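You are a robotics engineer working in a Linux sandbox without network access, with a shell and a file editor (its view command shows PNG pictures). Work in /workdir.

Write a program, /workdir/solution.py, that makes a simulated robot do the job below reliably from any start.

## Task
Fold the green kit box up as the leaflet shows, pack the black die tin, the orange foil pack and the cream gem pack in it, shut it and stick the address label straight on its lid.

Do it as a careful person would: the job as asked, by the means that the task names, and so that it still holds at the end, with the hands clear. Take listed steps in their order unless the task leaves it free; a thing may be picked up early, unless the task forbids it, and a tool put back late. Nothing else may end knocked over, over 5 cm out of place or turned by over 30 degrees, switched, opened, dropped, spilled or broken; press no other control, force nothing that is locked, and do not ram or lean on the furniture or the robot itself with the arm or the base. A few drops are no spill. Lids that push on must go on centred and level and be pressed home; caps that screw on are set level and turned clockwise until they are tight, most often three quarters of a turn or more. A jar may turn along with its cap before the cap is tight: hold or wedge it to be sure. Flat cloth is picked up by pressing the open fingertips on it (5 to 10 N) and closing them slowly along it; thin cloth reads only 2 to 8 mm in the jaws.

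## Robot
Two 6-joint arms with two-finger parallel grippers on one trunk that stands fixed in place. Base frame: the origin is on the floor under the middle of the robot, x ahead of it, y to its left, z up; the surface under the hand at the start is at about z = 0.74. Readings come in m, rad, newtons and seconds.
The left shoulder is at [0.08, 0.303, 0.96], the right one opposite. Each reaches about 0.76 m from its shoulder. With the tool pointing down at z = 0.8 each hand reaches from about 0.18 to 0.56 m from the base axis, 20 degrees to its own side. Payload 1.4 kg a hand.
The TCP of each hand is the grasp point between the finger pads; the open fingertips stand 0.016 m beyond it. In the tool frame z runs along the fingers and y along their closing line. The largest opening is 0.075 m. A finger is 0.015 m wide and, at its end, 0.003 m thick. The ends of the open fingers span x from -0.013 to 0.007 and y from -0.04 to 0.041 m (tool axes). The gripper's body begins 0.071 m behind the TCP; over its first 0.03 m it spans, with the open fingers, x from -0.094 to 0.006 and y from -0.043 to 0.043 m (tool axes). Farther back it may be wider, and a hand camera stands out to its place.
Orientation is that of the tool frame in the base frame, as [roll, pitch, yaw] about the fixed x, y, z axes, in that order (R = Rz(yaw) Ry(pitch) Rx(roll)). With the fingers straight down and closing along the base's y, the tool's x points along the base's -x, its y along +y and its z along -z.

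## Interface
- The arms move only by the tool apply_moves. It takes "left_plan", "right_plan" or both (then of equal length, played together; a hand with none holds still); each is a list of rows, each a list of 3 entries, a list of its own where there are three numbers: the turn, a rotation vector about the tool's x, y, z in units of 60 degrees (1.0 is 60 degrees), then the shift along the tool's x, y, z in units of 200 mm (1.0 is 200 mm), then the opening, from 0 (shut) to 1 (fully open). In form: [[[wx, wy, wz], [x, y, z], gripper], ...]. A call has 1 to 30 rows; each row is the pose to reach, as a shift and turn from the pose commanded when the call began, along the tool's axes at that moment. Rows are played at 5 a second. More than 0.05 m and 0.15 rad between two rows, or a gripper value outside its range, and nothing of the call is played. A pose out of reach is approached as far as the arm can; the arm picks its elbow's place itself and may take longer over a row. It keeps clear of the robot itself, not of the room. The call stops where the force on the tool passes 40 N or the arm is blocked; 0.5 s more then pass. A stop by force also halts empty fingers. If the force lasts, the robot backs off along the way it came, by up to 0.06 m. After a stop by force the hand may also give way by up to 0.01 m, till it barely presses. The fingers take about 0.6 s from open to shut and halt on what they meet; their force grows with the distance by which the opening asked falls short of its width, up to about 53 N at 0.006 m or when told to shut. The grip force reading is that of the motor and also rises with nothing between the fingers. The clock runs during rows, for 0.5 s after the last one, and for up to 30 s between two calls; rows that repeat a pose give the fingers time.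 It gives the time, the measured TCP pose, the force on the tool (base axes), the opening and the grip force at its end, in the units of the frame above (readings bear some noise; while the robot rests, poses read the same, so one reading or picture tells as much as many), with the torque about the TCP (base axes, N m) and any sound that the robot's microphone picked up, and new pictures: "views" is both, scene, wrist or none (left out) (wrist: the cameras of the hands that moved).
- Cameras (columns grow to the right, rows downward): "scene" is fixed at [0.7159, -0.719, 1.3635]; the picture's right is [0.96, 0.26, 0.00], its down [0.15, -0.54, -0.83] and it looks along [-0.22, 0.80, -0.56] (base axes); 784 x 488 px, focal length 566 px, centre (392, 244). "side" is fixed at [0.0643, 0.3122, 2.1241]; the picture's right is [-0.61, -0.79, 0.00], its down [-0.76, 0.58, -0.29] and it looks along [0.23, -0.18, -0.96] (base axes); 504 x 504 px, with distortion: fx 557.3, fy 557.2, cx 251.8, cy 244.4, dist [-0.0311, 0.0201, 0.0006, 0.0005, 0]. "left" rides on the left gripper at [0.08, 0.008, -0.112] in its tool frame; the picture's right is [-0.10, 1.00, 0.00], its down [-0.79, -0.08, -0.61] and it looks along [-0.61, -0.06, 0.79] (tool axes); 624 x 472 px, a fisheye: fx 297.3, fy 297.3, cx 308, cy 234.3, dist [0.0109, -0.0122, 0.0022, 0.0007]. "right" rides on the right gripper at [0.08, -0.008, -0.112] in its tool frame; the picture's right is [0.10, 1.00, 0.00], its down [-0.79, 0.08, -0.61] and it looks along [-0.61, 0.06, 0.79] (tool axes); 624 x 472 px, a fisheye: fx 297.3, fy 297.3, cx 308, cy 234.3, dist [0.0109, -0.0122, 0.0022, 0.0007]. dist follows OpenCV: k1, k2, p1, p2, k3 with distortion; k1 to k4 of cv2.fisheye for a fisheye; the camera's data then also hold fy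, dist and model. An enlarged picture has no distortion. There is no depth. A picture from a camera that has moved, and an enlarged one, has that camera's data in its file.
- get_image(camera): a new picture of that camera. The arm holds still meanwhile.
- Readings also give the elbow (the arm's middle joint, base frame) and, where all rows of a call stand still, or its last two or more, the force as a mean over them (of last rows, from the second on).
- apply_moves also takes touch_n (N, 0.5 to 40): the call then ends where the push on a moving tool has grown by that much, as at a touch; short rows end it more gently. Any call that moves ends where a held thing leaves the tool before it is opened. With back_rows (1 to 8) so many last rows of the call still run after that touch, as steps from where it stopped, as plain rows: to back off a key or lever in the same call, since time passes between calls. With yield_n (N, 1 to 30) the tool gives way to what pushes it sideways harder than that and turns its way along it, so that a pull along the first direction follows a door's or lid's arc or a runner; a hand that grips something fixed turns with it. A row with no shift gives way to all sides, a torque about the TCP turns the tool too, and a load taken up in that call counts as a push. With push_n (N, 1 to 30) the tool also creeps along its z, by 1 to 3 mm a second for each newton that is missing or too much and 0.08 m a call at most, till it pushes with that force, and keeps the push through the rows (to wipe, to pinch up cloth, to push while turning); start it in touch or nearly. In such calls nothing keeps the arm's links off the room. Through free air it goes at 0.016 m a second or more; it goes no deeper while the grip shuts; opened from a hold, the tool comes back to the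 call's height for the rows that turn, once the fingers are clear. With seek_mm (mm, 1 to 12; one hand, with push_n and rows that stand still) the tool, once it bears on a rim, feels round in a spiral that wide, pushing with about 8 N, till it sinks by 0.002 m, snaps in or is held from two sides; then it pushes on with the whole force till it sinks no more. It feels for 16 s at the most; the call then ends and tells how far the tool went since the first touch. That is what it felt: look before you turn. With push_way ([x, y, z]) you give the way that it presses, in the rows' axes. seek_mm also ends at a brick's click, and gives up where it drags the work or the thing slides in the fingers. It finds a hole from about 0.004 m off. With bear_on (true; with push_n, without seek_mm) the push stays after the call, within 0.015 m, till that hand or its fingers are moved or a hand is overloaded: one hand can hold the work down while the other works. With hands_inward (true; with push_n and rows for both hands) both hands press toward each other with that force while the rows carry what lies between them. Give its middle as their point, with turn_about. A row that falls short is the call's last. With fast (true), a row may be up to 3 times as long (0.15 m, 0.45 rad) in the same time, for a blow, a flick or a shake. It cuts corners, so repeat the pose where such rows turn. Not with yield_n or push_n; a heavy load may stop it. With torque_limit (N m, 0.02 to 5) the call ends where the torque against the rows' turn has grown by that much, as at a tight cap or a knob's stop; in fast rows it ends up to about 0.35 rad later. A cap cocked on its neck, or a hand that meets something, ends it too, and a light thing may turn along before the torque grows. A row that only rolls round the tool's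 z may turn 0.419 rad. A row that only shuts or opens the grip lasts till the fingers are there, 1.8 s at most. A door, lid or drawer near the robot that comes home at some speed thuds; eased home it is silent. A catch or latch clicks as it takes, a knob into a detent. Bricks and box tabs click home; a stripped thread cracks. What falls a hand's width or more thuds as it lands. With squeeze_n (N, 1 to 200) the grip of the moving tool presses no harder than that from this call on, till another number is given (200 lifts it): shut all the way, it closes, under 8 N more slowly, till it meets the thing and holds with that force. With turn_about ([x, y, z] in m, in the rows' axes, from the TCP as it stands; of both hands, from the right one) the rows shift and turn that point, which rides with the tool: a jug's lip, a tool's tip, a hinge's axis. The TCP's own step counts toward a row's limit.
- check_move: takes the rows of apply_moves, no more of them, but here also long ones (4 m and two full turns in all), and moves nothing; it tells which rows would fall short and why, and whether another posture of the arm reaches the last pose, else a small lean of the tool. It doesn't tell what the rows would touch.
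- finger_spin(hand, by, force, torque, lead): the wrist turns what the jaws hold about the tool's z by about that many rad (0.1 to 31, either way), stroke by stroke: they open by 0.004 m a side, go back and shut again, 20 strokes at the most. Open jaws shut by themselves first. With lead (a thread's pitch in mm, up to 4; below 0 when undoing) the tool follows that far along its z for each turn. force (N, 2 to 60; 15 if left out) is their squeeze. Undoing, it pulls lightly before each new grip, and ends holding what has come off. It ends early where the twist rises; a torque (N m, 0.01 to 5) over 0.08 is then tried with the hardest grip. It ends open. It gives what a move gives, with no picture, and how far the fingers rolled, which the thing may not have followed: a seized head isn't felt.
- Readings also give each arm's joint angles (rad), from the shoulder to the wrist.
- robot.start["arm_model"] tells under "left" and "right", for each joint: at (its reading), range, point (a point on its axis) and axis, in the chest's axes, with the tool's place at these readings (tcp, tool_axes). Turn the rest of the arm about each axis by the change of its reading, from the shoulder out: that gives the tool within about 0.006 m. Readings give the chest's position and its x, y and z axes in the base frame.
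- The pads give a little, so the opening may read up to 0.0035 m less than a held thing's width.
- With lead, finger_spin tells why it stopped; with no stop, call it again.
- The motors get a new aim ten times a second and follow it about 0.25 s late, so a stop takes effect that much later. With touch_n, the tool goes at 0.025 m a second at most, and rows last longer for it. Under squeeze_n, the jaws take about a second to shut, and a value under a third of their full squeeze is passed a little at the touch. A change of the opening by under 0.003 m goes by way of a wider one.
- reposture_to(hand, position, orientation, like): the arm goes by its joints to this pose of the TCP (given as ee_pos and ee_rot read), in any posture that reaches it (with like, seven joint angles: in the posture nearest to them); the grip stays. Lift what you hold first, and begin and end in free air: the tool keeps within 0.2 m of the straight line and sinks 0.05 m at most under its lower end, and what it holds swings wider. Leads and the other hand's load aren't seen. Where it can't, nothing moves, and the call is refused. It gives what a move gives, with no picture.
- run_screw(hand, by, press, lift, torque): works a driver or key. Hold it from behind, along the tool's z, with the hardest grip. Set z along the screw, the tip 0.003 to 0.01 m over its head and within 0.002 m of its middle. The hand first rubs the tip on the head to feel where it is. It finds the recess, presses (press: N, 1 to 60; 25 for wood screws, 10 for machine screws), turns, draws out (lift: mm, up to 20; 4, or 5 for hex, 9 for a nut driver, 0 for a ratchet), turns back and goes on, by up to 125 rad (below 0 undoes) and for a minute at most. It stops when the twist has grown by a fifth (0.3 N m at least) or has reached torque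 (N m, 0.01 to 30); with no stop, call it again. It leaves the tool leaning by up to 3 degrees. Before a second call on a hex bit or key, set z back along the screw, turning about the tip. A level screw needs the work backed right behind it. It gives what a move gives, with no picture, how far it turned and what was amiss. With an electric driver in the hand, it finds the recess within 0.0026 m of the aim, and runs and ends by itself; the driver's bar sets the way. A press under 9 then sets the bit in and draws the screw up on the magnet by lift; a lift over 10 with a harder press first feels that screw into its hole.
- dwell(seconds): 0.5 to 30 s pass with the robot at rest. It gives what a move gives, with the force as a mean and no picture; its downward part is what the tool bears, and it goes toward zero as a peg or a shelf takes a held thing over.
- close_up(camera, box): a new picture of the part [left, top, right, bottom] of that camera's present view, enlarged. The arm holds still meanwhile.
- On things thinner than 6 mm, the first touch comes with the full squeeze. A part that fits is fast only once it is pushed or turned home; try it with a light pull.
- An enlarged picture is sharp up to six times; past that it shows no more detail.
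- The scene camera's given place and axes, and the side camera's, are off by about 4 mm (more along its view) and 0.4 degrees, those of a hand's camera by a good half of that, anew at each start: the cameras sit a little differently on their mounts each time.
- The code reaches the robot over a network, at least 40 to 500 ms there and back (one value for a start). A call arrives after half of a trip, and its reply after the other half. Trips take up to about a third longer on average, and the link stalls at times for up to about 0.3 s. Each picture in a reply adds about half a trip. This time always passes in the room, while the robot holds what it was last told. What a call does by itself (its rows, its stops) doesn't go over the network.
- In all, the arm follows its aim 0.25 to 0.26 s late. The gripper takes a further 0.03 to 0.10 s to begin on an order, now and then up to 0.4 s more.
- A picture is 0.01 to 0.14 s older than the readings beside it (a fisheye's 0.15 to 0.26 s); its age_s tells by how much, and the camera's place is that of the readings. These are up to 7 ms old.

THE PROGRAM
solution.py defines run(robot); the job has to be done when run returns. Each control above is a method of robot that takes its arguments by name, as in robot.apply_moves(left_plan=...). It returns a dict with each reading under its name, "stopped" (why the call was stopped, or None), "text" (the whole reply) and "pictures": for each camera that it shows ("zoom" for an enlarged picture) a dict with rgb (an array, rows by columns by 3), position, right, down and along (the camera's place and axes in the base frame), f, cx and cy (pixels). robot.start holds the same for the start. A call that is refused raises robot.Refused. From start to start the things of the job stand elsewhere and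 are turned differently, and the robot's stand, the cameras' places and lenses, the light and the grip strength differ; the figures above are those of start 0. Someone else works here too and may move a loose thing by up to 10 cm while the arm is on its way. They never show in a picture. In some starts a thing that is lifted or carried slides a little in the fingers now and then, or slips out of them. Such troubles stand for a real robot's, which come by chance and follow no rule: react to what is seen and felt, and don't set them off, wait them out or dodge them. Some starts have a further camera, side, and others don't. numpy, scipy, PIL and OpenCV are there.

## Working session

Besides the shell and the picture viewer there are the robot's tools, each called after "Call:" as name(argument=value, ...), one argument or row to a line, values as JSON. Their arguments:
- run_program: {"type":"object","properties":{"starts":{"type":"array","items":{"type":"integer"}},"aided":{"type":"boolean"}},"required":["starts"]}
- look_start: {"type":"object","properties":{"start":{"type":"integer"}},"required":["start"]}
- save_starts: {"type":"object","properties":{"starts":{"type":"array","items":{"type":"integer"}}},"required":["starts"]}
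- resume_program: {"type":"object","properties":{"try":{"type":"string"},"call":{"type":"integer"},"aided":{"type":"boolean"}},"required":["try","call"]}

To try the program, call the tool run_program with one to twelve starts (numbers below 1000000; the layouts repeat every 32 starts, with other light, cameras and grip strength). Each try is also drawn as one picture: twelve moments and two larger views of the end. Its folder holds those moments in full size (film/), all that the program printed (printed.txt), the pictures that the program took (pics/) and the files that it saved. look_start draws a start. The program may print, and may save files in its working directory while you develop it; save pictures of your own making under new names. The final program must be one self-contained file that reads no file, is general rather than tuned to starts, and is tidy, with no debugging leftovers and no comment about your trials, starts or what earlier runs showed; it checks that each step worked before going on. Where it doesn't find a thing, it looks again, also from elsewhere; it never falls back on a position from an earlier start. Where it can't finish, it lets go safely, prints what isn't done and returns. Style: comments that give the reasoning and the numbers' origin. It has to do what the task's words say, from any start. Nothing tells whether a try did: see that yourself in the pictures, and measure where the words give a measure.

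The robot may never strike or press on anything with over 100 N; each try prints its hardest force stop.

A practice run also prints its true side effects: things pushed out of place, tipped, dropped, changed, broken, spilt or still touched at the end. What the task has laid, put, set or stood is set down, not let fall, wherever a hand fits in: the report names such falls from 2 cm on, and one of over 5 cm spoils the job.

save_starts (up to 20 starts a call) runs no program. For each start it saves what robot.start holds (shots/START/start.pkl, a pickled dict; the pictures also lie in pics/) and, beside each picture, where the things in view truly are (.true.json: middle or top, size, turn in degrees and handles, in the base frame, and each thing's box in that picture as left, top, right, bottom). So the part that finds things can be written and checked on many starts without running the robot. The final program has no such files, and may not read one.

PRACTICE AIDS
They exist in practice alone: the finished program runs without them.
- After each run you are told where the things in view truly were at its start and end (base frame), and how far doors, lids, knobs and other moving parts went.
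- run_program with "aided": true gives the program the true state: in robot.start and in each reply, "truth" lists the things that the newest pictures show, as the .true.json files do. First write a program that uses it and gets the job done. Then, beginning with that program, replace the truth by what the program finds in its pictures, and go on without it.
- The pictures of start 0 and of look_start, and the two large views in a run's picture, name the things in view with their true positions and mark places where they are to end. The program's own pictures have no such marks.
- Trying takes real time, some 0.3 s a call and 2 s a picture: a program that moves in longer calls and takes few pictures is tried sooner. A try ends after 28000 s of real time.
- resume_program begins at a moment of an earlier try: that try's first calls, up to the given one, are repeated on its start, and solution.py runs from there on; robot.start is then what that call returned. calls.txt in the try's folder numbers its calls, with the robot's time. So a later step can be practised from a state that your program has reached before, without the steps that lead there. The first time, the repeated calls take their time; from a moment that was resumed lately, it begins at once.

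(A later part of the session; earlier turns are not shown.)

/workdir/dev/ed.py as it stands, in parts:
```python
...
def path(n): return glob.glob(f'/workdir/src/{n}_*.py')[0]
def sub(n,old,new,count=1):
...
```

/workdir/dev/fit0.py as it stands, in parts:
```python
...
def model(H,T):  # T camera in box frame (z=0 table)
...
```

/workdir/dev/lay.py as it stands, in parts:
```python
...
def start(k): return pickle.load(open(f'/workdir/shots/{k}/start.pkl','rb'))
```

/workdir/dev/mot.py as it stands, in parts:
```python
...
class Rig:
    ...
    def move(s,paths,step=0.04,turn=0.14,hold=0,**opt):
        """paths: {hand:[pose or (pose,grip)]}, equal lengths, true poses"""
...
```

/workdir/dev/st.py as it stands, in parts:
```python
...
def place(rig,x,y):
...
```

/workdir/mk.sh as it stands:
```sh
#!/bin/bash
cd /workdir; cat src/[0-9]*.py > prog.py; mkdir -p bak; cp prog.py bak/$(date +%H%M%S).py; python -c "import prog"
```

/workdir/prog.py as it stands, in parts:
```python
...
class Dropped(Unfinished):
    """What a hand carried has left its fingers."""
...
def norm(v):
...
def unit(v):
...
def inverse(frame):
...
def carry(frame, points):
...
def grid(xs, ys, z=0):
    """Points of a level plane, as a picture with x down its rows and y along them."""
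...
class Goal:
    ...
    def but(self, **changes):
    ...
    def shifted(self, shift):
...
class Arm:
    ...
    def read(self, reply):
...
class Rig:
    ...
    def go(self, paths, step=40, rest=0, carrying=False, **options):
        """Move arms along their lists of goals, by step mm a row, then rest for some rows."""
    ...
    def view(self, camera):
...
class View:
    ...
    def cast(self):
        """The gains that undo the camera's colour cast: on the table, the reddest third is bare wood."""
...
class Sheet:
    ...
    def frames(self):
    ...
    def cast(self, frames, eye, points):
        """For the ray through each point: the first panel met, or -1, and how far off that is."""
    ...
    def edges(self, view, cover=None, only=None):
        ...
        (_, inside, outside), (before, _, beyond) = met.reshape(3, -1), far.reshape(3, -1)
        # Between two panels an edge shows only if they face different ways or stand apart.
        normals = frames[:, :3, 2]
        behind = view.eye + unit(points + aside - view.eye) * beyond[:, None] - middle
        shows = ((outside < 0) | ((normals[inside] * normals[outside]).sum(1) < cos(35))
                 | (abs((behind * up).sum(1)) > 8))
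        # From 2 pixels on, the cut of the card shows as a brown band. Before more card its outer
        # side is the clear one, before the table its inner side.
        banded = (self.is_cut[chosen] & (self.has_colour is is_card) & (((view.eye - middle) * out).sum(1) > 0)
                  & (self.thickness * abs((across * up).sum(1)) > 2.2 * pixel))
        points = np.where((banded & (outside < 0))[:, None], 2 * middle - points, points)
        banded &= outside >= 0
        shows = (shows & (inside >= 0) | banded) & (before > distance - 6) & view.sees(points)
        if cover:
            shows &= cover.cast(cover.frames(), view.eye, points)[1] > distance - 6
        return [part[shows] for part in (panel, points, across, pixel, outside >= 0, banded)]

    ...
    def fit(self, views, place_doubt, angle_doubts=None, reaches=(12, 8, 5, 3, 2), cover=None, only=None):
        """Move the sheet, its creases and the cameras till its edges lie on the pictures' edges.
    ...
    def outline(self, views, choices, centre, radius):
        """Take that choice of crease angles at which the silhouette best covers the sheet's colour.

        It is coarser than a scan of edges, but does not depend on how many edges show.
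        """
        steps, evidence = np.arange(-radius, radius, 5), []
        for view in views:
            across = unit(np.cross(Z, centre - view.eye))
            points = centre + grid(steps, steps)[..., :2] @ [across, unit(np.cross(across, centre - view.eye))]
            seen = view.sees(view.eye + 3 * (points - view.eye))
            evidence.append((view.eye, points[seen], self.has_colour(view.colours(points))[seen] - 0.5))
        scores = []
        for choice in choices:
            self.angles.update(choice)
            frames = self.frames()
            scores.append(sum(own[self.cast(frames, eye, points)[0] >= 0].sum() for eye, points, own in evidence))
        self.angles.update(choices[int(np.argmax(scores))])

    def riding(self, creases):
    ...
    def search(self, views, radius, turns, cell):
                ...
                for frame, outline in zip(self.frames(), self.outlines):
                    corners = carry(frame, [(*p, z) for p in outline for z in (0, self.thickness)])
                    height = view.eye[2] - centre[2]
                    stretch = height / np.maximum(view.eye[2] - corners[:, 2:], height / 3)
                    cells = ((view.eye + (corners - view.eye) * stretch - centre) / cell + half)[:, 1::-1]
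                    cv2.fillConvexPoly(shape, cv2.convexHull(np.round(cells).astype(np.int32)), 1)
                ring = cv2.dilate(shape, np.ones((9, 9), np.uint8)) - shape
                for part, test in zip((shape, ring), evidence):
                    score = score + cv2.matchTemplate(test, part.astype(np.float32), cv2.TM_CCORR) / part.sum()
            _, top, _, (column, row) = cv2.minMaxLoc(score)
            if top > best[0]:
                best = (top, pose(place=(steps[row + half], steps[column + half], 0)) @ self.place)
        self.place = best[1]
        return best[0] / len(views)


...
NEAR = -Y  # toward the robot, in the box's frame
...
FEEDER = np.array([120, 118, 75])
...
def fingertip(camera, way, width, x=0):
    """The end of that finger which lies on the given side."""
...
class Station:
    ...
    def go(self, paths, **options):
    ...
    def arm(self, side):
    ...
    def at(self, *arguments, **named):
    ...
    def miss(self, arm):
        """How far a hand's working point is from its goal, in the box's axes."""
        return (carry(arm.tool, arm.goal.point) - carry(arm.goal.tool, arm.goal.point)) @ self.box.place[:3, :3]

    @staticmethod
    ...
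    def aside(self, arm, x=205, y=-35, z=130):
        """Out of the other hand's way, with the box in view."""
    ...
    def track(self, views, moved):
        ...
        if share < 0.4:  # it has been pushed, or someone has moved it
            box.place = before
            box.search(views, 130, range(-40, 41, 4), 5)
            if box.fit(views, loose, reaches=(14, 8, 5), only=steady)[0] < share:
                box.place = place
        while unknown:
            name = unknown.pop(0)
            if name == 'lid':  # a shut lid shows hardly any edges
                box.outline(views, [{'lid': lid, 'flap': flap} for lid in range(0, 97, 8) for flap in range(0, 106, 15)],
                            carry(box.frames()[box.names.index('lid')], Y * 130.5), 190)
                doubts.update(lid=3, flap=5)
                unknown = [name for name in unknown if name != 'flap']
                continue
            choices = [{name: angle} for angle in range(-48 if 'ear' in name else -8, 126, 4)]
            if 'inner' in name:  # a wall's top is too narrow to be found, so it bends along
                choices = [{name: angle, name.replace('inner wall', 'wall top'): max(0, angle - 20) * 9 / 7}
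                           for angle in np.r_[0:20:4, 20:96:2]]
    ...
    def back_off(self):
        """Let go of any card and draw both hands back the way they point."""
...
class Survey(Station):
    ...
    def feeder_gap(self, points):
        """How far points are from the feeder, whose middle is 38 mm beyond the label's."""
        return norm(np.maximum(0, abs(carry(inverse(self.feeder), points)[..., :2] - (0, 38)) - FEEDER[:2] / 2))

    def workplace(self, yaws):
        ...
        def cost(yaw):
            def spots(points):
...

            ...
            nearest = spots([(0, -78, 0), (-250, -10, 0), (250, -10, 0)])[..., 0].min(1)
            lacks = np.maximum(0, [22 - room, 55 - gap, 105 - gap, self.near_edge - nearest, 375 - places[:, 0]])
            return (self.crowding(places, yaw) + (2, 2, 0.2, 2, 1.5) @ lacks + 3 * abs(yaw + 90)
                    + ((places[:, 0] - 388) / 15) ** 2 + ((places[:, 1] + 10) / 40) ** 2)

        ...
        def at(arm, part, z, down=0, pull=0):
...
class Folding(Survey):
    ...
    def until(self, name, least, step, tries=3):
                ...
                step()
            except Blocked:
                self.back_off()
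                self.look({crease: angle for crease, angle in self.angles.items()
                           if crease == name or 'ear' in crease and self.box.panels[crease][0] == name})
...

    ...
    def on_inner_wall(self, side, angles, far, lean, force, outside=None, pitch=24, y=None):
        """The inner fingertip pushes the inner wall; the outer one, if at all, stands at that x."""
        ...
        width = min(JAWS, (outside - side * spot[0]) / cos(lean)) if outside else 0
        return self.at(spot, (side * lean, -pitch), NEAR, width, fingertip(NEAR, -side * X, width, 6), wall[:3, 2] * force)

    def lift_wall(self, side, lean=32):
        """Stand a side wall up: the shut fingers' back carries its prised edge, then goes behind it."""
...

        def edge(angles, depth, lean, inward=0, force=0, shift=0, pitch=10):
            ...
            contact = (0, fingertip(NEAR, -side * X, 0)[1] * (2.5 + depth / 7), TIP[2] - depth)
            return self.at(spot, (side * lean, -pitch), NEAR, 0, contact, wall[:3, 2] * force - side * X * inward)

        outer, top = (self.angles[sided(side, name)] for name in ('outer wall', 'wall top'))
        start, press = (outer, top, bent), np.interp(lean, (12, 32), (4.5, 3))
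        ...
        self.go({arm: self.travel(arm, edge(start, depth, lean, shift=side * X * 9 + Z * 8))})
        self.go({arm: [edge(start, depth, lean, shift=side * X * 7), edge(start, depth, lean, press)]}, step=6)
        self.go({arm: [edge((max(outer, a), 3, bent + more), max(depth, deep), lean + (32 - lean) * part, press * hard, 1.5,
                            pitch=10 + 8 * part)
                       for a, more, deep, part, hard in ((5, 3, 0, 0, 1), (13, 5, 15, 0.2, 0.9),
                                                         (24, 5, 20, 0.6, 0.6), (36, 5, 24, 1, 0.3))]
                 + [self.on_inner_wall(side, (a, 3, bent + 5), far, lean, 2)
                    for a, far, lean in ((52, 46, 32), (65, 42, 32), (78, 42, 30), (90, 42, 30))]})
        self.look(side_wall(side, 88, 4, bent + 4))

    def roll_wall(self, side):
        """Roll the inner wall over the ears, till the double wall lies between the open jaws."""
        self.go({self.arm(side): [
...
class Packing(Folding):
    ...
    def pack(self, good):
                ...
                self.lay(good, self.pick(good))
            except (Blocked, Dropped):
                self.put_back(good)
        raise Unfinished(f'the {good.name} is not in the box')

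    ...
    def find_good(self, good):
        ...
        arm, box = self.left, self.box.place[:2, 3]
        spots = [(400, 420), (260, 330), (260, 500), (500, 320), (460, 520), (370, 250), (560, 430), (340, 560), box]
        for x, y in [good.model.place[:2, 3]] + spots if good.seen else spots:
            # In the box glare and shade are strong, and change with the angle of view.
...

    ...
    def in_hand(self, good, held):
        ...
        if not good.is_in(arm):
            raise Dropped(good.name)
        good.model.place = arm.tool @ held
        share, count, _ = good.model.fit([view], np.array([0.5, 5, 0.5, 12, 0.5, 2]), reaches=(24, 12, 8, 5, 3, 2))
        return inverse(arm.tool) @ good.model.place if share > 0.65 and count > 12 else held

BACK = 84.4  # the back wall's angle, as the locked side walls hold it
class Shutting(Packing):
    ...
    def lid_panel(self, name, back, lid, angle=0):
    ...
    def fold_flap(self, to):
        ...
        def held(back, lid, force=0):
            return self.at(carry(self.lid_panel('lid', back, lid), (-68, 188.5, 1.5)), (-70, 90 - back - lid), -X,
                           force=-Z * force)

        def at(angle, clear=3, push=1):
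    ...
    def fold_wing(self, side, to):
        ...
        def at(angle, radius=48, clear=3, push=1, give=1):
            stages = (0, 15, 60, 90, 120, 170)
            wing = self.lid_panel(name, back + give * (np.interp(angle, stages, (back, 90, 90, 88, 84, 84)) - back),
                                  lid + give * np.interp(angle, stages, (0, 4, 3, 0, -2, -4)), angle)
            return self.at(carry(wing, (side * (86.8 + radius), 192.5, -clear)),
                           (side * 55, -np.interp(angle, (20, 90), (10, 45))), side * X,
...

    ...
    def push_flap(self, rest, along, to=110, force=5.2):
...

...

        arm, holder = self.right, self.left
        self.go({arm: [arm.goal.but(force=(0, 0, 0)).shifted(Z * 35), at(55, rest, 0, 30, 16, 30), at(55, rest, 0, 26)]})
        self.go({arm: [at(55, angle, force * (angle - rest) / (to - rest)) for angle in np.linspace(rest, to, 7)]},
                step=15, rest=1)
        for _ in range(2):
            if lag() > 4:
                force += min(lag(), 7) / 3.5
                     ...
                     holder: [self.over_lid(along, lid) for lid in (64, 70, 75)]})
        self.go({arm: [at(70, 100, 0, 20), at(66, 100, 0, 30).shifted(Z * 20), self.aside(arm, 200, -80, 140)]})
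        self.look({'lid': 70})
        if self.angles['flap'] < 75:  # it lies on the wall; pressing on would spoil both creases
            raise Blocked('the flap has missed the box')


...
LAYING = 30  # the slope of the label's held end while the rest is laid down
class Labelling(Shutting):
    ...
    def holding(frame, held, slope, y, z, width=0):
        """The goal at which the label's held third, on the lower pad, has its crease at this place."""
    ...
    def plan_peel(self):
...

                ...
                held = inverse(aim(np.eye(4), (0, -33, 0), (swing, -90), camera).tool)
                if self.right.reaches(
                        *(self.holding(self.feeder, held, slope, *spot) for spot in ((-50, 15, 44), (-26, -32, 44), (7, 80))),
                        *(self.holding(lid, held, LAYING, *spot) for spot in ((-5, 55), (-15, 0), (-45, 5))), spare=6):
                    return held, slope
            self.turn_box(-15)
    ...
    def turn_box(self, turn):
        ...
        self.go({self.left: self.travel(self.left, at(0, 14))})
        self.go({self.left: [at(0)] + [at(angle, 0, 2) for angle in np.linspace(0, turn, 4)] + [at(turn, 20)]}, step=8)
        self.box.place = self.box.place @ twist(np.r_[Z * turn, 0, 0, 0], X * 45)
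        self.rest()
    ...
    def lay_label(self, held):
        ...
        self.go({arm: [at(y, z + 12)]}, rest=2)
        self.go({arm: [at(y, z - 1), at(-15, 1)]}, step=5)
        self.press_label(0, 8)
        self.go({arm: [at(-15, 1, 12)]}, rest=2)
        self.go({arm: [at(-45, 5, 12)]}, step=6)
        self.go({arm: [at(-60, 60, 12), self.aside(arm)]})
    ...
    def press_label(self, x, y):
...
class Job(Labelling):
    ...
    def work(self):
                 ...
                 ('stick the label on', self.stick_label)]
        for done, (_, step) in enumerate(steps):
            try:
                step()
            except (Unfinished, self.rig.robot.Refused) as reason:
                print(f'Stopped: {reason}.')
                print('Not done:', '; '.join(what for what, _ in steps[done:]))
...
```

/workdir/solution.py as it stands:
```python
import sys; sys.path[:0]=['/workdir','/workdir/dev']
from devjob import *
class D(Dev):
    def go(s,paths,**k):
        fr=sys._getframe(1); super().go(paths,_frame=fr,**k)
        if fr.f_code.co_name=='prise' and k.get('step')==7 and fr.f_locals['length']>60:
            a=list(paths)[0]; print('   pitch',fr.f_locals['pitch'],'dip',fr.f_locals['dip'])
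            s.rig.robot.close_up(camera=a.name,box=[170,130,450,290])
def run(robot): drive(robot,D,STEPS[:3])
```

```bash
cd /workdir; python - <<'E'
import sys; sys.path[:0]=['dev']
from ed import *
sub(3,'''        banded = (self.is_cut[chosen] & (self.has_colour is is_card) & (((view.eye - middle) * out).sum(1) > 0)
''','''        banded = (self.is_cut[chosen] & (self.has_colour is is_card)
                  & (((view.eye - middle) * out).sum(1) > 0)
''')
sub(3,'''            points = centre + grid(steps, steps)[..., :2] @ [across, unit(np.cross(across, centre - view.eye))]
''','''            upward = unit(np.cross(across, centre - view.eye))
            points = centre + grid(steps, steps)[..., :2] @ [across, upward]
''')
sub(3,'''            scores.append(sum(own[self.cast(frames, eye, points)[0] >= 0].sum() for eye, points, own in evidence))
''','''            scores.append(sum(own[self.cast(frames, eye, points)[0] >= 0].sum()
                              for eye, points, own in evidence))
''')
sub(3,'''                    score = score + cv2.matchTemplate(test, part.astype(np.float32), cv2.TM_CCORR) / part.sum()
''','''                    covered = cv2.matchTemplate(test, part.astype(np.float32), cv2.TM_CCORR)
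                    score = score + covered / part.sum()
''')
sub(4,'''        return (carry(arm.tool, arm.goal.point) - carry(arm.goal.tool, arm.goal.point)) @ self.box.place[:3, :3]
''','''        point = arm.goal.point
        return (carry(arm.tool, point) - carry(arm.goal.tool, point)) @ self.box.place[:3, :3]
''')
sub(4,'''                box.outline(views, [{'lid': lid, 'flap': flap} for lid in range(0, 97, 8) for flap in range(0, 106, 15)],
                            carry(box.frames()[box.names.index('lid')], Y * 130.5), 190)
''','''                choices = [{'lid': lid, 'flap': flap} for lid in range(0, 97, 8) for flap in range(0, 106, 15)]
                box.outline(views, choices, carry(box.frames()[box.names.index('lid')], Y * 130.5), 190)
'''.replace("for lid in range(0, 97, 8) for","\n                           for lid in range(0, 97, 8) for").replace("} \n","}\n"))
sub(4,'''        return norm(np.maximum(0, abs(carry(inverse(self.feeder), points)[..., :2] - (0, 38)) - FEEDER[:2] / 2))
''','''        offsets = carry(inverse(self.feeder), points)[..., :2] - (0, 38)
        return norm(np.maximum(0, abs(offsets) - FEEDER[:2] / 2))
''')
sub(4,'''            lacks = np.maximum(0, [22 - room, 55 - gap, 105 - gap, self.near_edge - nearest, 375 - places[:, 0]])
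''','''            lacks = np.maximum(0, [22 - room, 55 - gap, 105 - gap, self.near_edge - nearest,
                                   375 - places[:, 0]])
''')
sub(5,'''        return self.at(spot, (side * lean, -pitch), NEAR, width, fingertip(NEAR, -side * X, width, 6), wall[:3, 2] * force)
''','''        return self.at(spot, (side * lean, -pitch), NEAR, width, fingertip(NEAR, -side * X, width, 6),
                       wall[:3, 2] * force)
''')
sub(5,'''            return self.at(spot, (side * lean, -pitch), NEAR, 0, contact, wall[:3, 2] * force - side * X * inward)
''','''            return self.at(spot, (side * lean, -pitch), NEAR, 0, contact,
                           wall[:3, 2] * force - side * X * inward)
''')
sub(5,'''        self.go({arm: [edge(start, depth, lean, shift=side * X * 7), edge(start, depth, lean, press)]}, step=6)
        self.go({arm: [edge((max(outer, a), 3, bent + more), max(depth, deep), lean + (32 - lean) * part, press * hard, 1.5,
                            pitch=10 + 8 * part)
                       for a, more, deep, part, hard in ((5, 3, 0, 0, 1), (13, 5, 15, 0.2, 0.9),
                                                         (24, 5, 20, 0.6, 0.6), (36, 5, 24, 1, 0.3))]
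                 + [self.on_inner_wall(side, (a, 3, bent + 5), far, lean, 2)
                    for a, far, lean in ((52, 46, 32), (65, 42, 32), (78, 42, 30), (90, 42, 30))]})
''','''        self.go({arm: [edge(start, depth, lean, shift=side * X * 7), edge(start, depth, lean, press)]},
                step=6)
        # The edge is held by friction alone, which creeps, so the wall goes up in one move.
        carried = [edge((max(outer, angle), 3, bent + more), max(depth, deep), lean + (32 - lean) * part,
                        press * hard, 1.5, pitch=10 + 8 * part)
                   for angle, more, deep, part, hard in ((5, 3, 0, 0, 1), (13, 5, 15, 0.2, 0.9),
                                                         (24, 5, 20, 0.6, 0.6), (36, 5, 24, 1, 0.3))]
        pushed = [self.on_inner_wall(side, (angle, 3, bent + 5), far, slant, 2)
                  for angle, far, slant in ((52, 46, 32), (65, 42, 32), (78, 42, 30), (90, 42, 30))]
        self.go({arm: carried + pushed})
''')
sub(6,'''        spots = [(400, 420), (260, 330), (260, 500), (500, 320), (460, 520), (370, 250), (560, 430), (340, 560), box]
''','''        # Searched 180 mm round each, these spots cover all that the left hand reaches beside the box.
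        spots = [(400, 420), (260, 330), (260, 500), (500, 320), (460, 520), (370, 250), (560, 430),
                 (340, 560), box]
''')
sub(6,'''        share, count, _ = good.model.fit([view], np.array([0.5, 5, 0.5, 12, 0.5, 2]), reaches=(24, 12, 8, 5, 3, 2))
''','''        share, count, _ = good.model.fit([view], np.array([0.5, 5, 0.5, 12, 0.5, 2]),
                                         reaches=(24, 12, 8, 5, 3, 2))
''')
sub(7,'''            return self.at(carry(self.lid_panel('lid', back, lid), (-68, 188.5, 1.5)), (-70, 90 - back - lid), -X,
                           force=-Z * force)
''','''            spot = carry(self.lid_panel('lid', back, lid), (-68, 188.5, 1.5))
            return self.at(spot, (-70, 90 - back - lid), -X, force=-Z * force)
''')
sub(7,'''            wing = self.lid_panel(name, back + give * (np.interp(angle, stages, (back, 90, 90, 88, 84, 84)) - back),
                                  lid + give * np.interp(angle, stages, (0, 4, 3, 0, -2, -4)), angle)
''','''            back_gives = np.interp(angle, stages, (back, 90, 90, 88, 84, 84)) - back
            lid_gives = np.interp(angle, stages, (0, 4, 3, 0, -2, -4))
            wing = self.lid_panel(name, back + give * back_gives, lid + give * lid_gives, angle)
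''')
sub(7,'''        self.go({arm: [arm.goal.but(force=(0, 0, 0)).shifted(Z * 35), at(55, rest, 0, 30, 16, 30), at(55, rest, 0, 26)]})
        self.go({arm: [at(55, angle, force * (angle - rest) / (to - rest)) for angle in np.linspace(rest, to, 7)]},
                step=15, rest=1)
''','''        self.go({arm: [arm.goal.but(force=(0, 0, 0)).shifted(Z * 35),
                       at(55, rest, 0, 30, 16, 30), at(55, rest, 0, 26)]})
        self.go({arm: [at(55, angle, force * (angle - rest) / (to - rest))
                       for angle in np.linspace(rest, to, 7)]}, step=15, rest=1)
''')
sub(7,'''        self.go({arm: [at(70, 100, 0, 20), at(66, 100, 0, 30).shifted(Z * 20), self.aside(arm, 200, -80, 140)]})
''','''        self.go({arm: [at(70, 100, 0, 20), at(66, 100, 0, 30).shifted(Z * 20),
                       self.aside(arm, 200, -80, 140)]})
''')
sub(8,'''                if self.right.reaches(
                        *(self.holding(self.feeder, held, slope, *spot) for spot in ((-50, 15, 44), (-26, -32, 44), (7, 80))),
                        *(self.holding(lid, held, LAYING, *spot) for spot in ((-5, 55), (-15, 0), (-45, 5))), spare=6):
''','''                peeling = [self.holding(self.feeder, held, slope, *spot)
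                           for spot in ((-50, 15, 44), (-26, -32, 44), (7, 80))]
                laying = [self.holding(lid, held, LAYING, *spot) for spot in ((-5, 55), (-15, 0), (-45, 5))]
                if self.right.reaches(*peeling, *laying, spare=6):
''')
sub(8,'''        self.go({self.left: [at(0)] + [at(angle, 0, 2) for angle in np.linspace(0, turn, 4)] + [at(turn, 20)]}, step=8)
''','''        push = [at(angle, 0, 2) for angle in np.linspace(0, turn, 4)]
        self.go({self.left: [at(0)] + push + [at(turn, 20)]}, step=8)
''')
sub(8,'''        self.go({arm: [at(y, z - 1), at(-15, 1)]}, step=5)
        self.press_label(0, 8)
        self.go({arm: [at(-15, 1, 12)]}, rest=2)
''','''        with suppress(Blocked):  # a stop by force means that it is down
            self.go({arm: [at(y, z - 1), at(-15, 1)]}, step=5)
        self.press_label(0, 8)
        self.go({arm: [arm.goal.but(width=12)]}, rest=2)
''')
sub(5,'''            except Blocked:
                self.back_off()
''','''            except Blocked as reason:
                print(f'Trouble with the {name}: {reason}.')
                self.back_off()
''')
sub(6,'''            except (Blocked, Dropped):
''','''            except (Blocked, Dropped) as reason:
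                print(f'Trouble with the {good.name}: {reason}.')
''')
sub(6,"raise Dropped(good.name)","raise Dropped('it is no longer in the jaws')")
sub(9,'''        for done, (_, step) in enumerate(steps):
            try:
                step()
            except (Unfinished, self.rig.robot.Refused) as reason:
''','''        for done, (name, step) in enumerate(steps):
            try:
                step()
                print(f'Done: {name}.')
            # A ValueError comes from a fit or a map for which the pictures gave nothing.
            except (Unfinished, ValueError, self.rig.robot.Refused) as reason:
''')
E
./mk.sh; awk 'length>110 {print FILENAME":"FNR": "$0}' prog.py; python - <<'E'
import ast,re
s=open('/workdir/prog.py').read()
# blank-line style and unused names
print([m.start() for m in re.finditer(r'\n{4,}',s)], [s[:m.start()].count('\n') for m in re.finditer(r'[^\n]\n\n?(?=class |def |# -----)',s)])
t=ast.parse(s); names=[n.name for n in ast.walk(t) if isinstance(n,(ast.FunctionDef,ast.ClassDef))]+[x.id for n in t.body if isinstance(n,ast.Assign) for tt in n.targets for x in ast.walk(tt) if isinstance(x,ast.Name)]
print([n for n in set(names) if len(re.findall(r'\b'+n+r'\b',s))<2])
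print([ (s[:m.start()].count('\n')+1) for m in re.finditer(r'(?i)\bstart \d|trial|debug|earlier run|layout',s)])
E
sed -n '/if name == .lid.:/,/continue/p' prog.py; cp prog.py solution.py
```

```text
[] [34]
['run']
[]
            if name == 'lid':  # a shut lid shows hardly any edges
                choices = [{'lid': lid, 'flap': flap}
                           for lid in range(0, 97, 8) for flap in range(0, 106, 15)]
                box.outline(views, choices, carry(box.frames()[box.names.index('lid')], Y * 130.5), 190)
                doubts.update(lid=3, flap=5)
                unknown = [name for name in unknown if name != 'flap']
                continue
```

```bash
cd /workdir; cp solution.py bak/unaided_102.py
```

```text
(no output)
```

Call:
run_program(
  starts=[20,21,22,23,24,25,26,27,28,29,30,31],
  aided=false,
)

```text
start 20: the program ran to its end; ended at 846 s after 509 calls; force stops 0; side effects: none; picture: runs/102_start20/film.png
truly, at the start (base frame, m): green kit box middle [0.322, 0.015, 0.741], turned -80.0 degrees; black die tin middle [0.267, 0.363, 0.757], turned 108.0 degrees; green kit box inside top [0.326, 0.015, 0.743], turned -80.0 degrees; orange foil pack middle [0.359, 0.387, 0.758], turned 104.0 degrees; cream gem pack middle [0.447, 0.409, 0.757], turned 101.0 degrees; address label middle [0.348, -0.335, 0.815], turned -84.0 degrees; green kit box front wall middle [0.228, -0.002, 0.741], turned to 0.0 degrees (shut 90.0, open 0.0); green kit box right front ear middle [0.251, -0.123, 0.741], turned to -0.0 degrees (shut 90.0, open 0.0); green kit box right outer wall middle [0.346, -0.116, 0.741], turned to 0.0 degrees (shut 90.0, open 0.0); green kit box left inner wall middle [0.285, 0.219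, 0.741], turned to 0.0 degrees (shut 90.0, open 0.0); green kit box left wall top middle [0.292, 0.183, 0.741], turned to 0.0 degrees (shut 90.0, open 0.0); green kit box right wall top middle [0.353, -0.153, 0.741], turned to 0.0 degrees (shut 90.0, open 0.0); green kit box left front ear middle [0.207, 0.118, 0.741], turned to -0.0 degrees (shut 90.0, open 0.0); green kit box back wall middle [0.417, 0.032, 0.741], turned to -0.0 degrees (shut 90.0, open 0.0); green kit box left outer wall middle [0.299, 0.146, 0.741], turned to 0.0 degrees (shut 90.0, open 0.0); green kit box right back ear middle [0.437, -0.089, 0.741], turned to 0.0 degrees (shut 90.0, open 0.0)
truly, at the end (base frame, m): green kit box middle [0.392, 0.009, 0.741], turned -90.0 degrees; black die tin middle [0.371, -0.007, 0.751], turned -89.0 degrees; green kit box inside top [0.396, 0.009, 0.743], turned -90.0 degrees; orange foil pack middle [0.431, -0.008, 0.752], turned -91.0 degrees; cream gem pack middle [0.378, 0.064, 0.751], turned 1.0 degrees; address label middle [0.399, 0.01, 0.81], turned 0.0 degrees; green kit box right wall top middle [0.392, -0.086, 0.811], turned to 89.6 degrees (shut 90.0, open 0.0); green kit box left wall top middle [0.392, 0.104, 0.811], turned to 88.7 degrees (shut 90.0, open 0.0); green kit box right front ear middle [0.359, -0.086, 0.775], turned to 89.5 degrees (shut 90.0, open 0.0); green kit box right outer wall middle [0.392, -0.09, 0.776], turned to 89.6 degrees (shut 90.0, open 0.0); green kit box left front ear middle [0.359, 0.104, 0.775], turned to 89.5 degrees (shut 90.0, open 0.0); green kit box left outer wall middle [0.392, 0.107, 0.776], turned to 89.6 degrees (shut 90.0, open 0.0); green kit box right inner wall middle [0.392, -0.083,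 0.777], turned to 89.8 degrees (shut 90.0, open 0.0); green kit box right lid wing middle [0.401, -0.078, 0.782], turned to 90.5 degrees (shut 90.0, open 0.0); green kit box left inner wall middle [0.392, 0.1, 0.777], turned to 90.7 degrees (shut 90.0, open 0.0); green kit box left lid wing middle [0.401, 0.096, 0.782], turned to 89.2 degrees (shut 90.0, open 0.0)
truly, parts that move: green kit box front wall turns from 90 (shut) to 0 (open) degrees: 0 at the start, 0 to 153.3 on the way, 90.2 at the end; green kit box right front ear turns from 90 (shut) to 0 (open) degrees: -0 at the start, -52.6 to 162.5 on the way, 89.5 at the end; green kit box right outer wall turns from 90 (shut) to 0 (open) degrees: 0 at the start, -0.1 to 90.4 on the way, 89.6 at the end; green kit box left inner wall turns from 90 (shut) to 0 (open) degrees: 0 at the start, 0 to 137.9 on the way, 90.7 at the end; green kit box left wall top turns from 90 (shut) to 0 (open) degrees: 0 at the start, -1.1 to 90.5 on the way, 88.7 at the end; green kit box right wall top turns from 90 (shut) to 0 (open) degrees: 0 at the start, 0 to 90.7 on the way, 89.6 at the end; green kit box left front ear turns from 90 (shut) to 0 (open) degrees: -0 at the start, -52.6 to 165.8 on the way, 89.5 at the end; green kit box back wall turns from 90 (shut) to 0 (open) degrees: -0 at the start, -0.1 to 89.1 on the way, 84.4 at the end
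Done: find the blank.
Done: turn it to face the robot.
Done: lift the edges of its sides.
Done: raise the front wall.
Done: turn in the ears.
Done: raise the back wall and lock the right side.
Done: lock the left side.
Done: pack the goods.
Done: fold the flap and the wings.
Done: shut the lid.
Done: stick the label on.
The box is folded, packed, shut and labelled.

start 21: the program ran to its end; ended at 946 s after 477 calls; force stops 0; side effects: none; picture: runs/102_start21/film.png
truly, at the start (base frame, m): green kit box middle [0.397, 0.078, 0.741], turned -112.0 degrees; black die tin middle [0.312, 0.351, 0.757], turned 153.0 degrees; green kit box inside top [0.401, 0.076, 0.743], turned -112.0 degrees; orange foil pack middle [0.361, 0.432, 0.758], turned 149.0 degrees; cream gem pack middle [0.408, 0.51, 0.757], turned 145.0 degrees; address label middle [0.391, -0.387, 0.815], turned -93.0 degrees; label feeder middle [0.429, -0.389, 0.777], turned -93.0 degrees; kit goods board middle [0.361, 0.432, 0.744], turned 149.0 degrees; green kit box right inner wall middle [0.318, -0.115, 0.741], turned to 0.0 degrees (shut 90.0, open 0.0); green kit box right wall top middle [0.332, -0.08, 0.741], turned to 0.0 degrees (shut 90.0, open 0.0); green kit box right back ear middle [0.438, -0.071, 0.741], turned to 0.0 degrees (shut 90.0, open 0.0); green kit box right outer wall middle [0.347, -0.045, 0.741], turned to 0.0 degrees (shut 90.0, open 0.0); green kit box left front ear middle [0.355, 0.227, 0.741], turned to -0.0 degrees (shut 90.0, open 0.0); green kit box right lid wing middle [0.531, -0.098, 0.741], turned to 0.0 degrees (shut 90.0, open 0.0); green kit box right front ear middle [0.263, 0.0, 0.741], turned to -0.0 degrees (shut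 90.0, open 0.0); blue t-shirt middle [0.709, -0.409, 0.778], its own corners (two of the hem, then the upper outer ends) [[0.755, -0.429, 0.745], [0.689, -0.427, 0.745], [0.619, -0.436, 0.745], [0.78, -0.373, 0.745]], the middle of its top edge [0.671, -0.417, 0.8], 18% lying open
truly, at the end (base frame, m): green kit box middle [0.395, 0.012, 0.741], turned -91.0 degrees; black die tin middle [0.371, -0.017, 0.751], turned 91.0 degrees; green kit box inside top [0.399, 0.012, 0.743], turned -91.0 degrees; orange foil pack middle [0.436, -0.006, 0.752], turned 88.0 degrees; cream gem pack middle [0.379, 0.066, 0.751], turned 1.0 degrees; address label middle [0.401, 0.013, 0.81], turned -1.0 degrees; green kit box right wall top middle [0.393, -0.083, 0.811], turned to 89.5 degrees (shut 90.0, open 0.0); green kit box left wall top middle [0.396, 0.107, 0.811], turned to 89.1 degrees (shut 90.0, open 0.0); green kit box right front ear middle [0.36, -0.083, 0.774], turned to 89.6 degrees (shut 90.0, open 0.0); green kit box right outer wall middle [0.393, -0.086, 0.776], turned to 89.6 degrees (shut 90.0, open 0.0); green kit box left outer wall middle [0.396, 0.111, 0.776], turned to 89.6 degrees (shut 90.0, open 0.0); green kit box left front ear middle [0.362, 0.108, 0.774], turned to 89.6 degrees (shut 90.0, open 0.0); green kit box right inner wall middle [0.393, -0.079, 0.777], turned to 89.9 degrees (shut 90.0, open 0.0); green kit box left inner wall middle [0.396, 0.103, 0.777], turned to 90.3 degrees (shut 90.0, open 0.0); green kit box left lid wing middle [0.405, 0.099, 0.782], turned to 89.2 degrees (shut 90.0, open 0.0); green kit box right lid wing middle [0.402, -0.074, 0.782], turned to 92.2 degrees (shut 90.0, open 0.0)
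truly, parts that move: green kit box right inner wall turns from 90 (shut) to 0 (open) degrees: 0 at the start, -0.2 to 136 on the way, 89.9 at the end; green kit box right wall top turns from 90 (shut) to 0 (open) degrees: 0 at the start, 0 to 90.4 on the way, 89.5 at the end; green kit box right back ear turns from 90 (shut) to 0 (open) degrees: 0 at the start, 0 to 153.1 on the way, 89.5 at the end; green kit box right outer wall turns from 90 (shut) to 0 (open) degrees: 0 at the start, -0.2 to 90.4 on the way, 89.6 at the end; green kit box left front ear turns from 90 (shut) to 0 (open) degrees: -0 at the start, -46.4 to 163 on the way, 89.6 at the end; green kit box right lid wing turns from 90 (shut) to 0 (open) degrees: 0 at the start, 0 to 160 on the way, 92.2 at the end; green kit box right front ear turns from 90 (shut) to 0 (open) degrees: -0 at the start, -46.4 to 162 on the way, 89.6 at the end; green kit box front wall turns from 90 (shut) to 0 (open) degrees: 0 at the start, 0 to 151.6 on the way, 90.5 at the end
Done: find the blank.
Done: turn it to face the robot.
Done: lift the edges of its sides.
Done: raise the front wall.
Done: turn in the ears.
Done: raise the back wall and lock the right side.
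Done: lock the left side.
Done: pack the goods.
Done: fold the flap and the wings.
Done: shut the lid.
Done: stick the label on.
The box is folded, packed, shut and labelled.

start 22: the program ran to its end; ended at 879 s after 488 calls; force stops 0; side effects: none; picture: runs/102_start22/film.png
truly, at the start (base frame, m): green kit box middle [0.424, -0.078, 0.741], turned -126.0 degrees; black die tin middle [0.521, 0.264, 0.757], turned -103.0 degrees; green kit box inside top [0.427, -0.08, 0.743], turned -126.0 degrees; orange foil pack middle [0.43, 0.292, 0.758], turned -107.0 degrees; cream gem pack middle [0.344, 0.318, 0.757], turned -111.0 degrees; address label middle [0.412, -0.425, 0.815], turned -119.0 degrees; kit goods board middle [0.43, 0.292, 0.744], turned -107.0 degrees; label feeder middle [0.446, -0.444, 0.777], turned -119.0 degrees; green kit box left front ear middle [0.419, 0.077, 0.741], turned to -0.0 degrees (shut 90.0, open 0.0); green kit box right inner wall middle [0.302, -0.247, 0.741], turned to 0.0 degrees (shut 90.0, open 0.0); green kit box left inner wall middle [0.546, 0.091, 0.741], turned to 0.0 degrees (shut 90.0, open 0.0); green kit box left wall top middle [0.524, 0.061, 0.741], turned to 0.0 degrees (shut 90.0, open 0.0); green kit box left outer wall middle [0.502, 0.03, 0.741], turned to 0.0 degrees (shut 90.0, open 0.0); green kit box front wall middle [0.346, -0.022, 0.741], turned to 0.0 degrees (shut 90.0, open 0.0); green kit box right wall top middle [0.324, -0.216, 0.741], turned to 0.0 degrees (shut 90.0, open 0.0); green kit box right back ear middle [0.429, -0.233, 0.741], turned to 0.0 degrees (shut 90.0, open 0.0)
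truly, at the end (base frame, m): green kit box middle [0.367, -0.02, 0.741], turned -94.0 degrees; black die tin middle [0.343, -0.041, 0.751], turned 88.0 degrees; green kit box inside top [0.371, -0.02, 0.743], turned -94.0 degrees; orange foil pack middle [0.407, -0.038, 0.752], turned 84.0 degrees; cream gem pack middle [0.354, 0.035, 0.751], turned 179.0 degrees; address label middle [0.374, -0.019, 0.81], turned -4.0 degrees; green kit box right wall top middle [0.361, -0.115, 0.811], turned to 88.8 degrees (shut 90.0, open 0.0); green kit box left wall top middle [0.373, 0.075, 0.811], turned to 88.1 degrees (shut 90.0, open 0.0); green kit box right outer wall middle [0.361, -0.118, 0.776], turned to 89.6 degrees (shut 90.0, open 0.0); green kit box right front ear middle [0.327, -0.113, 0.774], turned to 89.6 degrees (shut 90.0, open 0.0); green kit box left front ear middle [0.339, 0.077, 0.774], turned to 89.6 degrees (shut 90.0, open 0.0); green kit box right inner wall middle [0.361, -0.111, 0.777], turned to 90.6 degrees (shut 90.0, open 0.0); green kit box left outer wall middle [0.373, 0.078, 0.776], turned to 89.6 degrees (shut 90.0, open 0.0); green kit box right lid wing middle [0.37, -0.107, 0.782], turned to 90.8 degrees (shut 90.0, open 0.0); green kit box left inner wall middle [0.372, 0.071, 0.777], turned to 91.3 degrees (shut 90.0, open 0.0); green kit box right back ear middle [0.398, -0.117, 0.777], turned to 89.5 degrees (shut 90.0, open 0.0)
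truly, parts that move: green kit box left front ear turns from 90 (shut) to 0 (open) degrees: -0 at the start, -59.4 to 164.6 on the way, 89.6 at the end; green kit box right inner wall turns from 90 (shut) to 0 (open) degrees: 0 at the start, 0 to 140 on the way, 90.6 at the end; green kit box left inner wall turns from 90 (shut) to 0 (open) degrees: 0 at the start, 0 to 137.1 on the way, 91.3 at the end; green kit box left wall top turns from 90 (shut) to 0 (open) degrees: 0 at the start, -1.1 to 88.8 on the way, 88.1 at the end; green kit box left outer wall turns from 90 (shut) to 0 (open) degrees: 0 at the start, -0.1 to 90.4 on the way, 89.6 at the end; green kit box front wall turns from 90 (shut) to 0 (open) degrees: 0 at the start, 0 to 155.3 on the way, 90.7 at the end; green kit box right wall top turns from 90 (shut) to 0 (open) degrees: 0 at the start, 0 to 89.8 on the way, 88.8 at the end; green kit box right back ear turns from 90 (shut) to 0 (open) degrees: 0 at the start, 0 to 151.8 on the way, 89.5 at the end
Done: find the blank.
Done: turn it to face the robot.
Done: lift the edges of its sides.
Done: raise the front wall.
Done: turn in the ears.
Done: raise the back wall and lock the right side.
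Done: lock the left side.
Trouble with the gem pack: the jaws missed the gem pack.
Done: pack the goods.
Done: fold the flap and the wings.
Done: shut the lid.
Done: stick the label on.
The box is folded, packed, shut and labelled.

start 23: the program ran to its end; ended at 866 s after 475 calls; force stops 0; side effects: none; picture: runs/102_start23/film.png
truly, at the start (base frame, m): green kit box middle [0.392, -0.01, 0.741], turned -77.0 degrees; black die tin middle [0.343, 0.458, 0.757], turned 66.0 degrees; green kit box inside top [0.396, -0.009, 0.743], turned -77.0 degrees; orange foil pack middle [0.427, 0.414, 0.758], turned 62.0 degrees; cream gem pack middle [0.506, 0.371, 0.757], turned 58.0 degrees; address label middle [0.469, -0.43, 0.815], turned -64.0 degrees; green kit box front wall middle [0.298, -0.031, 0.741], turned to 0.0 degrees (shut 90.0, open 0.0); green kit box left inner wall middle [0.347, 0.193, 0.741], turned to 0.0 degrees (shut 90.0, open 0.0); green kit box left wall top middle [0.355, 0.157, 0.741], turned to 0.0 degrees (shut 90.0, open 0.0); green kit box right front ear middle [0.326, -0.15, 0.741], turned to -0.0 degrees (shut 90.0, open 0.0); green kit box left outer wall middle [0.363, 0.12, 0.741], turned to 0.0 degrees (shut 90.0, open 0.0); green kit box left front ear middle [0.273, 0.089, 0.741], turned to -0.0 degrees (shut 90.0, open 0.0); green kit box left back ear middle [0.458, 0.13, 0.741], turned to 0.0 degrees (shut 90.0, open 0.0); green kit box right outer wall middle [0.421, -0.14, 0.741], turned to 0.0 degrees (shut 90.0, open 0.0); kit goods board middle [0.427, 0.414, 0.744], turned 62.0 degrees; green kit box right wall top middle [0.429, -0.177, 0.741], turned to 0.0 degrees (shut 90.0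, open 0.0)
truly, at the end (base frame, m): green kit box middle [0.382, 0.0, 0.741], turned -93.0 degrees; black die tin middle [0.357, -0.019, 0.751], turned -90.0 degrees; orange foil pack middle [0.422, -0.02, 0.752], turned -95.0 degrees; cream gem pack middle [0.369, 0.053, 0.751], turned -1.0 degrees; address label middle [0.391, 0.002, 0.81], turned -4.0 degrees; green kit box right wall top middle [0.377, -0.095, 0.811], turned to 89.5 degrees (shut 90.0, open 0.0); green kit box left wall top middle [0.388, 0.095, 0.811], turned to 89.0 degrees (shut 90.0, open 0.0); green kit box right outer wall middle [0.377, -0.098, 0.776], turned to 89.6 degrees (shut 90.0, open 0.0); green kit box left front ear middle [0.354, 0.097, 0.775], turned to 89.5 degrees (shut 90.0, open 0.0); green kit box right inner wall middle [0.378, -0.091, 0.777], turned to 89.9 degrees (shut 90.0, open 0.0); green kit box right lid wing middle [0.387, -0.087, 0.782], turned to 89.7 degrees (shut 90.0, open 0.0); green kit box left outer wall middle [0.388, 0.099, 0.776], turned to 89.6 degrees (shut 90.0, open 0.0); green kit box right back ear middle [0.415, -0.097, 0.777], turned to 89.5 degrees (shut 90.0, open 0.0); green kit box left inner wall middle [0.387, 0.091, 0.777], turned to 90.4 degrees (shut 90.0, open 0.0); green kit box left lid wing middle [0.396, 0.087, 0.782], turned to 89.2 degrees (shut 90.0, open 0.0); green kit box left back ear middle [0.425, 0.093, 0.777], turned to 89.5 degrees (shut 90.0, open 0.0)
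truly, parts that move: green kit box front wall turns from 90 (shut) to 0 (open) degrees: 0 at the start, 0 to 151.4 on the way, 89.8 at the end; green kit box left inner wall turns from 90 (shut) to 0 (open) degrees: 0 at the start, 0 to 137.5 on the way, 90.4 at the end; green kit box left wall top turns from 90 (shut) to 0 (open) degrees: 0 at the start, -1 to 90.4 on the way, 89 at the end; green kit box right front ear turns from 90 (shut) to 0 (open) degrees: -0 at the start, -45.4 to 162.8 on the way, 89.5 at the end; green kit box left outer wall turns from 90 (shut) to 0 (open) degrees: 0 at the start, -0.1 to 90.4 on the way, 89.6 at the end; green kit box left front ear turns from 90 (shut) to 0 (open) degrees: -0 at the start, -45.4 to 164.5 on the way, 89.5 at the end; green kit box left back ear turns from 90 (shut) to 0 (open) degrees: 0 at the start, 0 to 152.5 on the way, 89.5 at the end; green kit box right outer wall turns from 90 (shut) to 0 (open) degrees: 0 at the start, -0.1 to 90.4 on the way, 89.6 at the end
Done: find the blank.
Done: turn it to face the robot.
Done: lift the edges of its sides.
Done: raise the front wall.
Done: turn in the ears.
Done: raise the back wall and lock the right side.
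Done: lock the left side.
Done: pack the goods.
Done: fold the flap and the wings.
Done: shut the lid.
Done: stick the label on.
The box is folded, packed, shut and labelled.

start 24: the program ran to its end; ended at 763 s after 477 calls; force stops 0; side effects: none; picture: runs/102_start24/film.png
truly, at the start (base frame, m): green kit box middle [0.368, -0.012, 0.741], turned -105.0 degrees; black die tin middle [0.288, 0.353, 0.757], turned 100.0 degrees; green kit box inside top [0.372, -0.013, 0.743], turned -105.0 degrees; orange foil pack middle [0.383, 0.364, 0.758], turned 97.0 degrees; cream gem pack middle [0.472, 0.374, 0.757], turned 93.0 degrees; address label middle [0.445, -0.362, 0.815], turned -61.0 degrees; kit goods board middle [0.383, 0.364, 0.744], turned 97.0 degrees; green kit box left inner wall middle [0.422, 0.189, 0.741], turned to 0.0 degrees (shut 90.0, open 0.0); green kit box left wall top middle [0.412, 0.153, 0.741], turned to 0.0 degrees (shut 90.0, open 0.0); green kit box left front ear middle [0.308, 0.131, 0.741], turned to -0.0 degrees (shut 90.0, open 0.0); green kit box left outer wall middle [0.403, 0.116, 0.741], turned to 0.0 degrees (shut 90.0, open 0.0); label feeder middle [0.479, -0.344, 0.777], turned -61.0 degrees; green kit box right inner wall middle [0.314, -0.213, 0.741], turned to 0.0 degrees (shut 90.0, open 0.0); green kit box left back ear middle [0.491, 0.082, 0.741], turned to 0.0 degrees (shut 90.0, open 0.0); green kit box right wall top middle [0.324, -0.177, 0.741], turned to 0.0 degrees (shut 90.0, open 0.0); green kit box front wall middle [0.276, 0.013, 0.741], turned to 0.0 degrees (shut 90.0, open 0.0)
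truly, at the end (base frame, m): green kit box middle [0.353, 0.028, 0.741], turned -93.0 degrees; black die tin middle [0.331, 0.003, 0.751], turned -91.0 degrees; green kit box inside top [0.357, 0.027, 0.743], turned -93.0 degrees; orange foil pack middle [0.391, 0.004, 0.752], turned -97.0 degrees; address label middle [0.364, 0.028, 0.81], turned -4.0 degrees; green kit box right wall top middle [0.348, -0.068, 0.811], turned to 89.3 degrees (shut 90.0, open 0.0); green kit box left wall top middle [0.359, 0.123, 0.811], turned to 88.8 degrees (shut 90.0, open 0.0); green kit box left front ear middle [0.325, 0.124, 0.775], turned to 89.5 degrees (shut 90.0, open 0.0); green kit box right outer wall middle [0.348, -0.071, 0.776], turned to 89.6 degrees (shut 90.0, open 0.0); green kit box right front ear middle [0.314, -0.065, 0.775], turned to 89.5 degrees (shut 90.0, open 0.0); green kit box left outer wall middle [0.359, 0.126, 0.776], turned to 89.6 degrees (shut 90.0, open 0.0); green kit box right inner wall middle [0.348, -0.064, 0.777], turned to 90.1 degrees (shut 90.0, open 0.0); green kit box right lid wing middle [0.357, -0.059, 0.782], turned to 92.0 degrees (shut 90.0, open 0.0); green kit box left inner wall middle [0.359, 0.119, 0.777], turned to 90.6 degrees (shut 90.0, open 0.0); green kit box left lid wing middle [0.367, 0.114, 0.782], turned to 89.2 degrees (shut 90.0, open 0.0); green kit box right back ear middle [0.385, -0.07, 0.777], turned to 89.5 degrees (shut 90.0, open 0.0)
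truly, parts that move: green kit box left inner wall turns from 90 (shut) to 0 (open) degrees: 0 at the start, 0 to 137.1 on the way, 90.6 at the end; green kit box left wall top turns from 90 (shut) to 0 (open) degrees: 0 at the start, -1 to 90.1 on the way, 88.8 at the end; green kit box left front ear turns from 90 (shut) to 0 (open) degrees: -0 at the start, -46.8 to 166.5 on the way, 89.5 at the end; green kit box left outer wall turns from 90 (shut) to 0 (open) degrees: 0 at the start, -0.1 to 90.4 on the way, 89.6 at the end; green kit box right inner wall turns from 90 (shut) to 0 (open) degrees: 0 at the start, -0.1 to 140.2 on the way, 90.1 at the end; green kit box left back ear turns from 90 (shut) to 0 (open) degrees: 0 at the start, 0 to 150.7 on the way, 89.5 at the end; green kit box right wall top turns from 90 (shut) to 0 (open) degrees: 0 at the start, -0.6 to 90.7 on the way, 89.3 at the end; green kit box front wall turns from 90 (shut) to 0 (open) degrees: 0 at the start, 0 to 151.7 on the way, 89.5 at the end
Done: find the blank.
Done: turn it to face the robot.
Done: lift the edges of its sides.
Done: raise the front wall.
Done: turn in the ears.
Done: raise the back wall and lock the right side.
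Done: lock the left side.
Done: pack the goods.
Done: fold the flap and the wings.
Done: shut the lid.
Done: stick the label on.
The box is folded, packed, shut and labelled.

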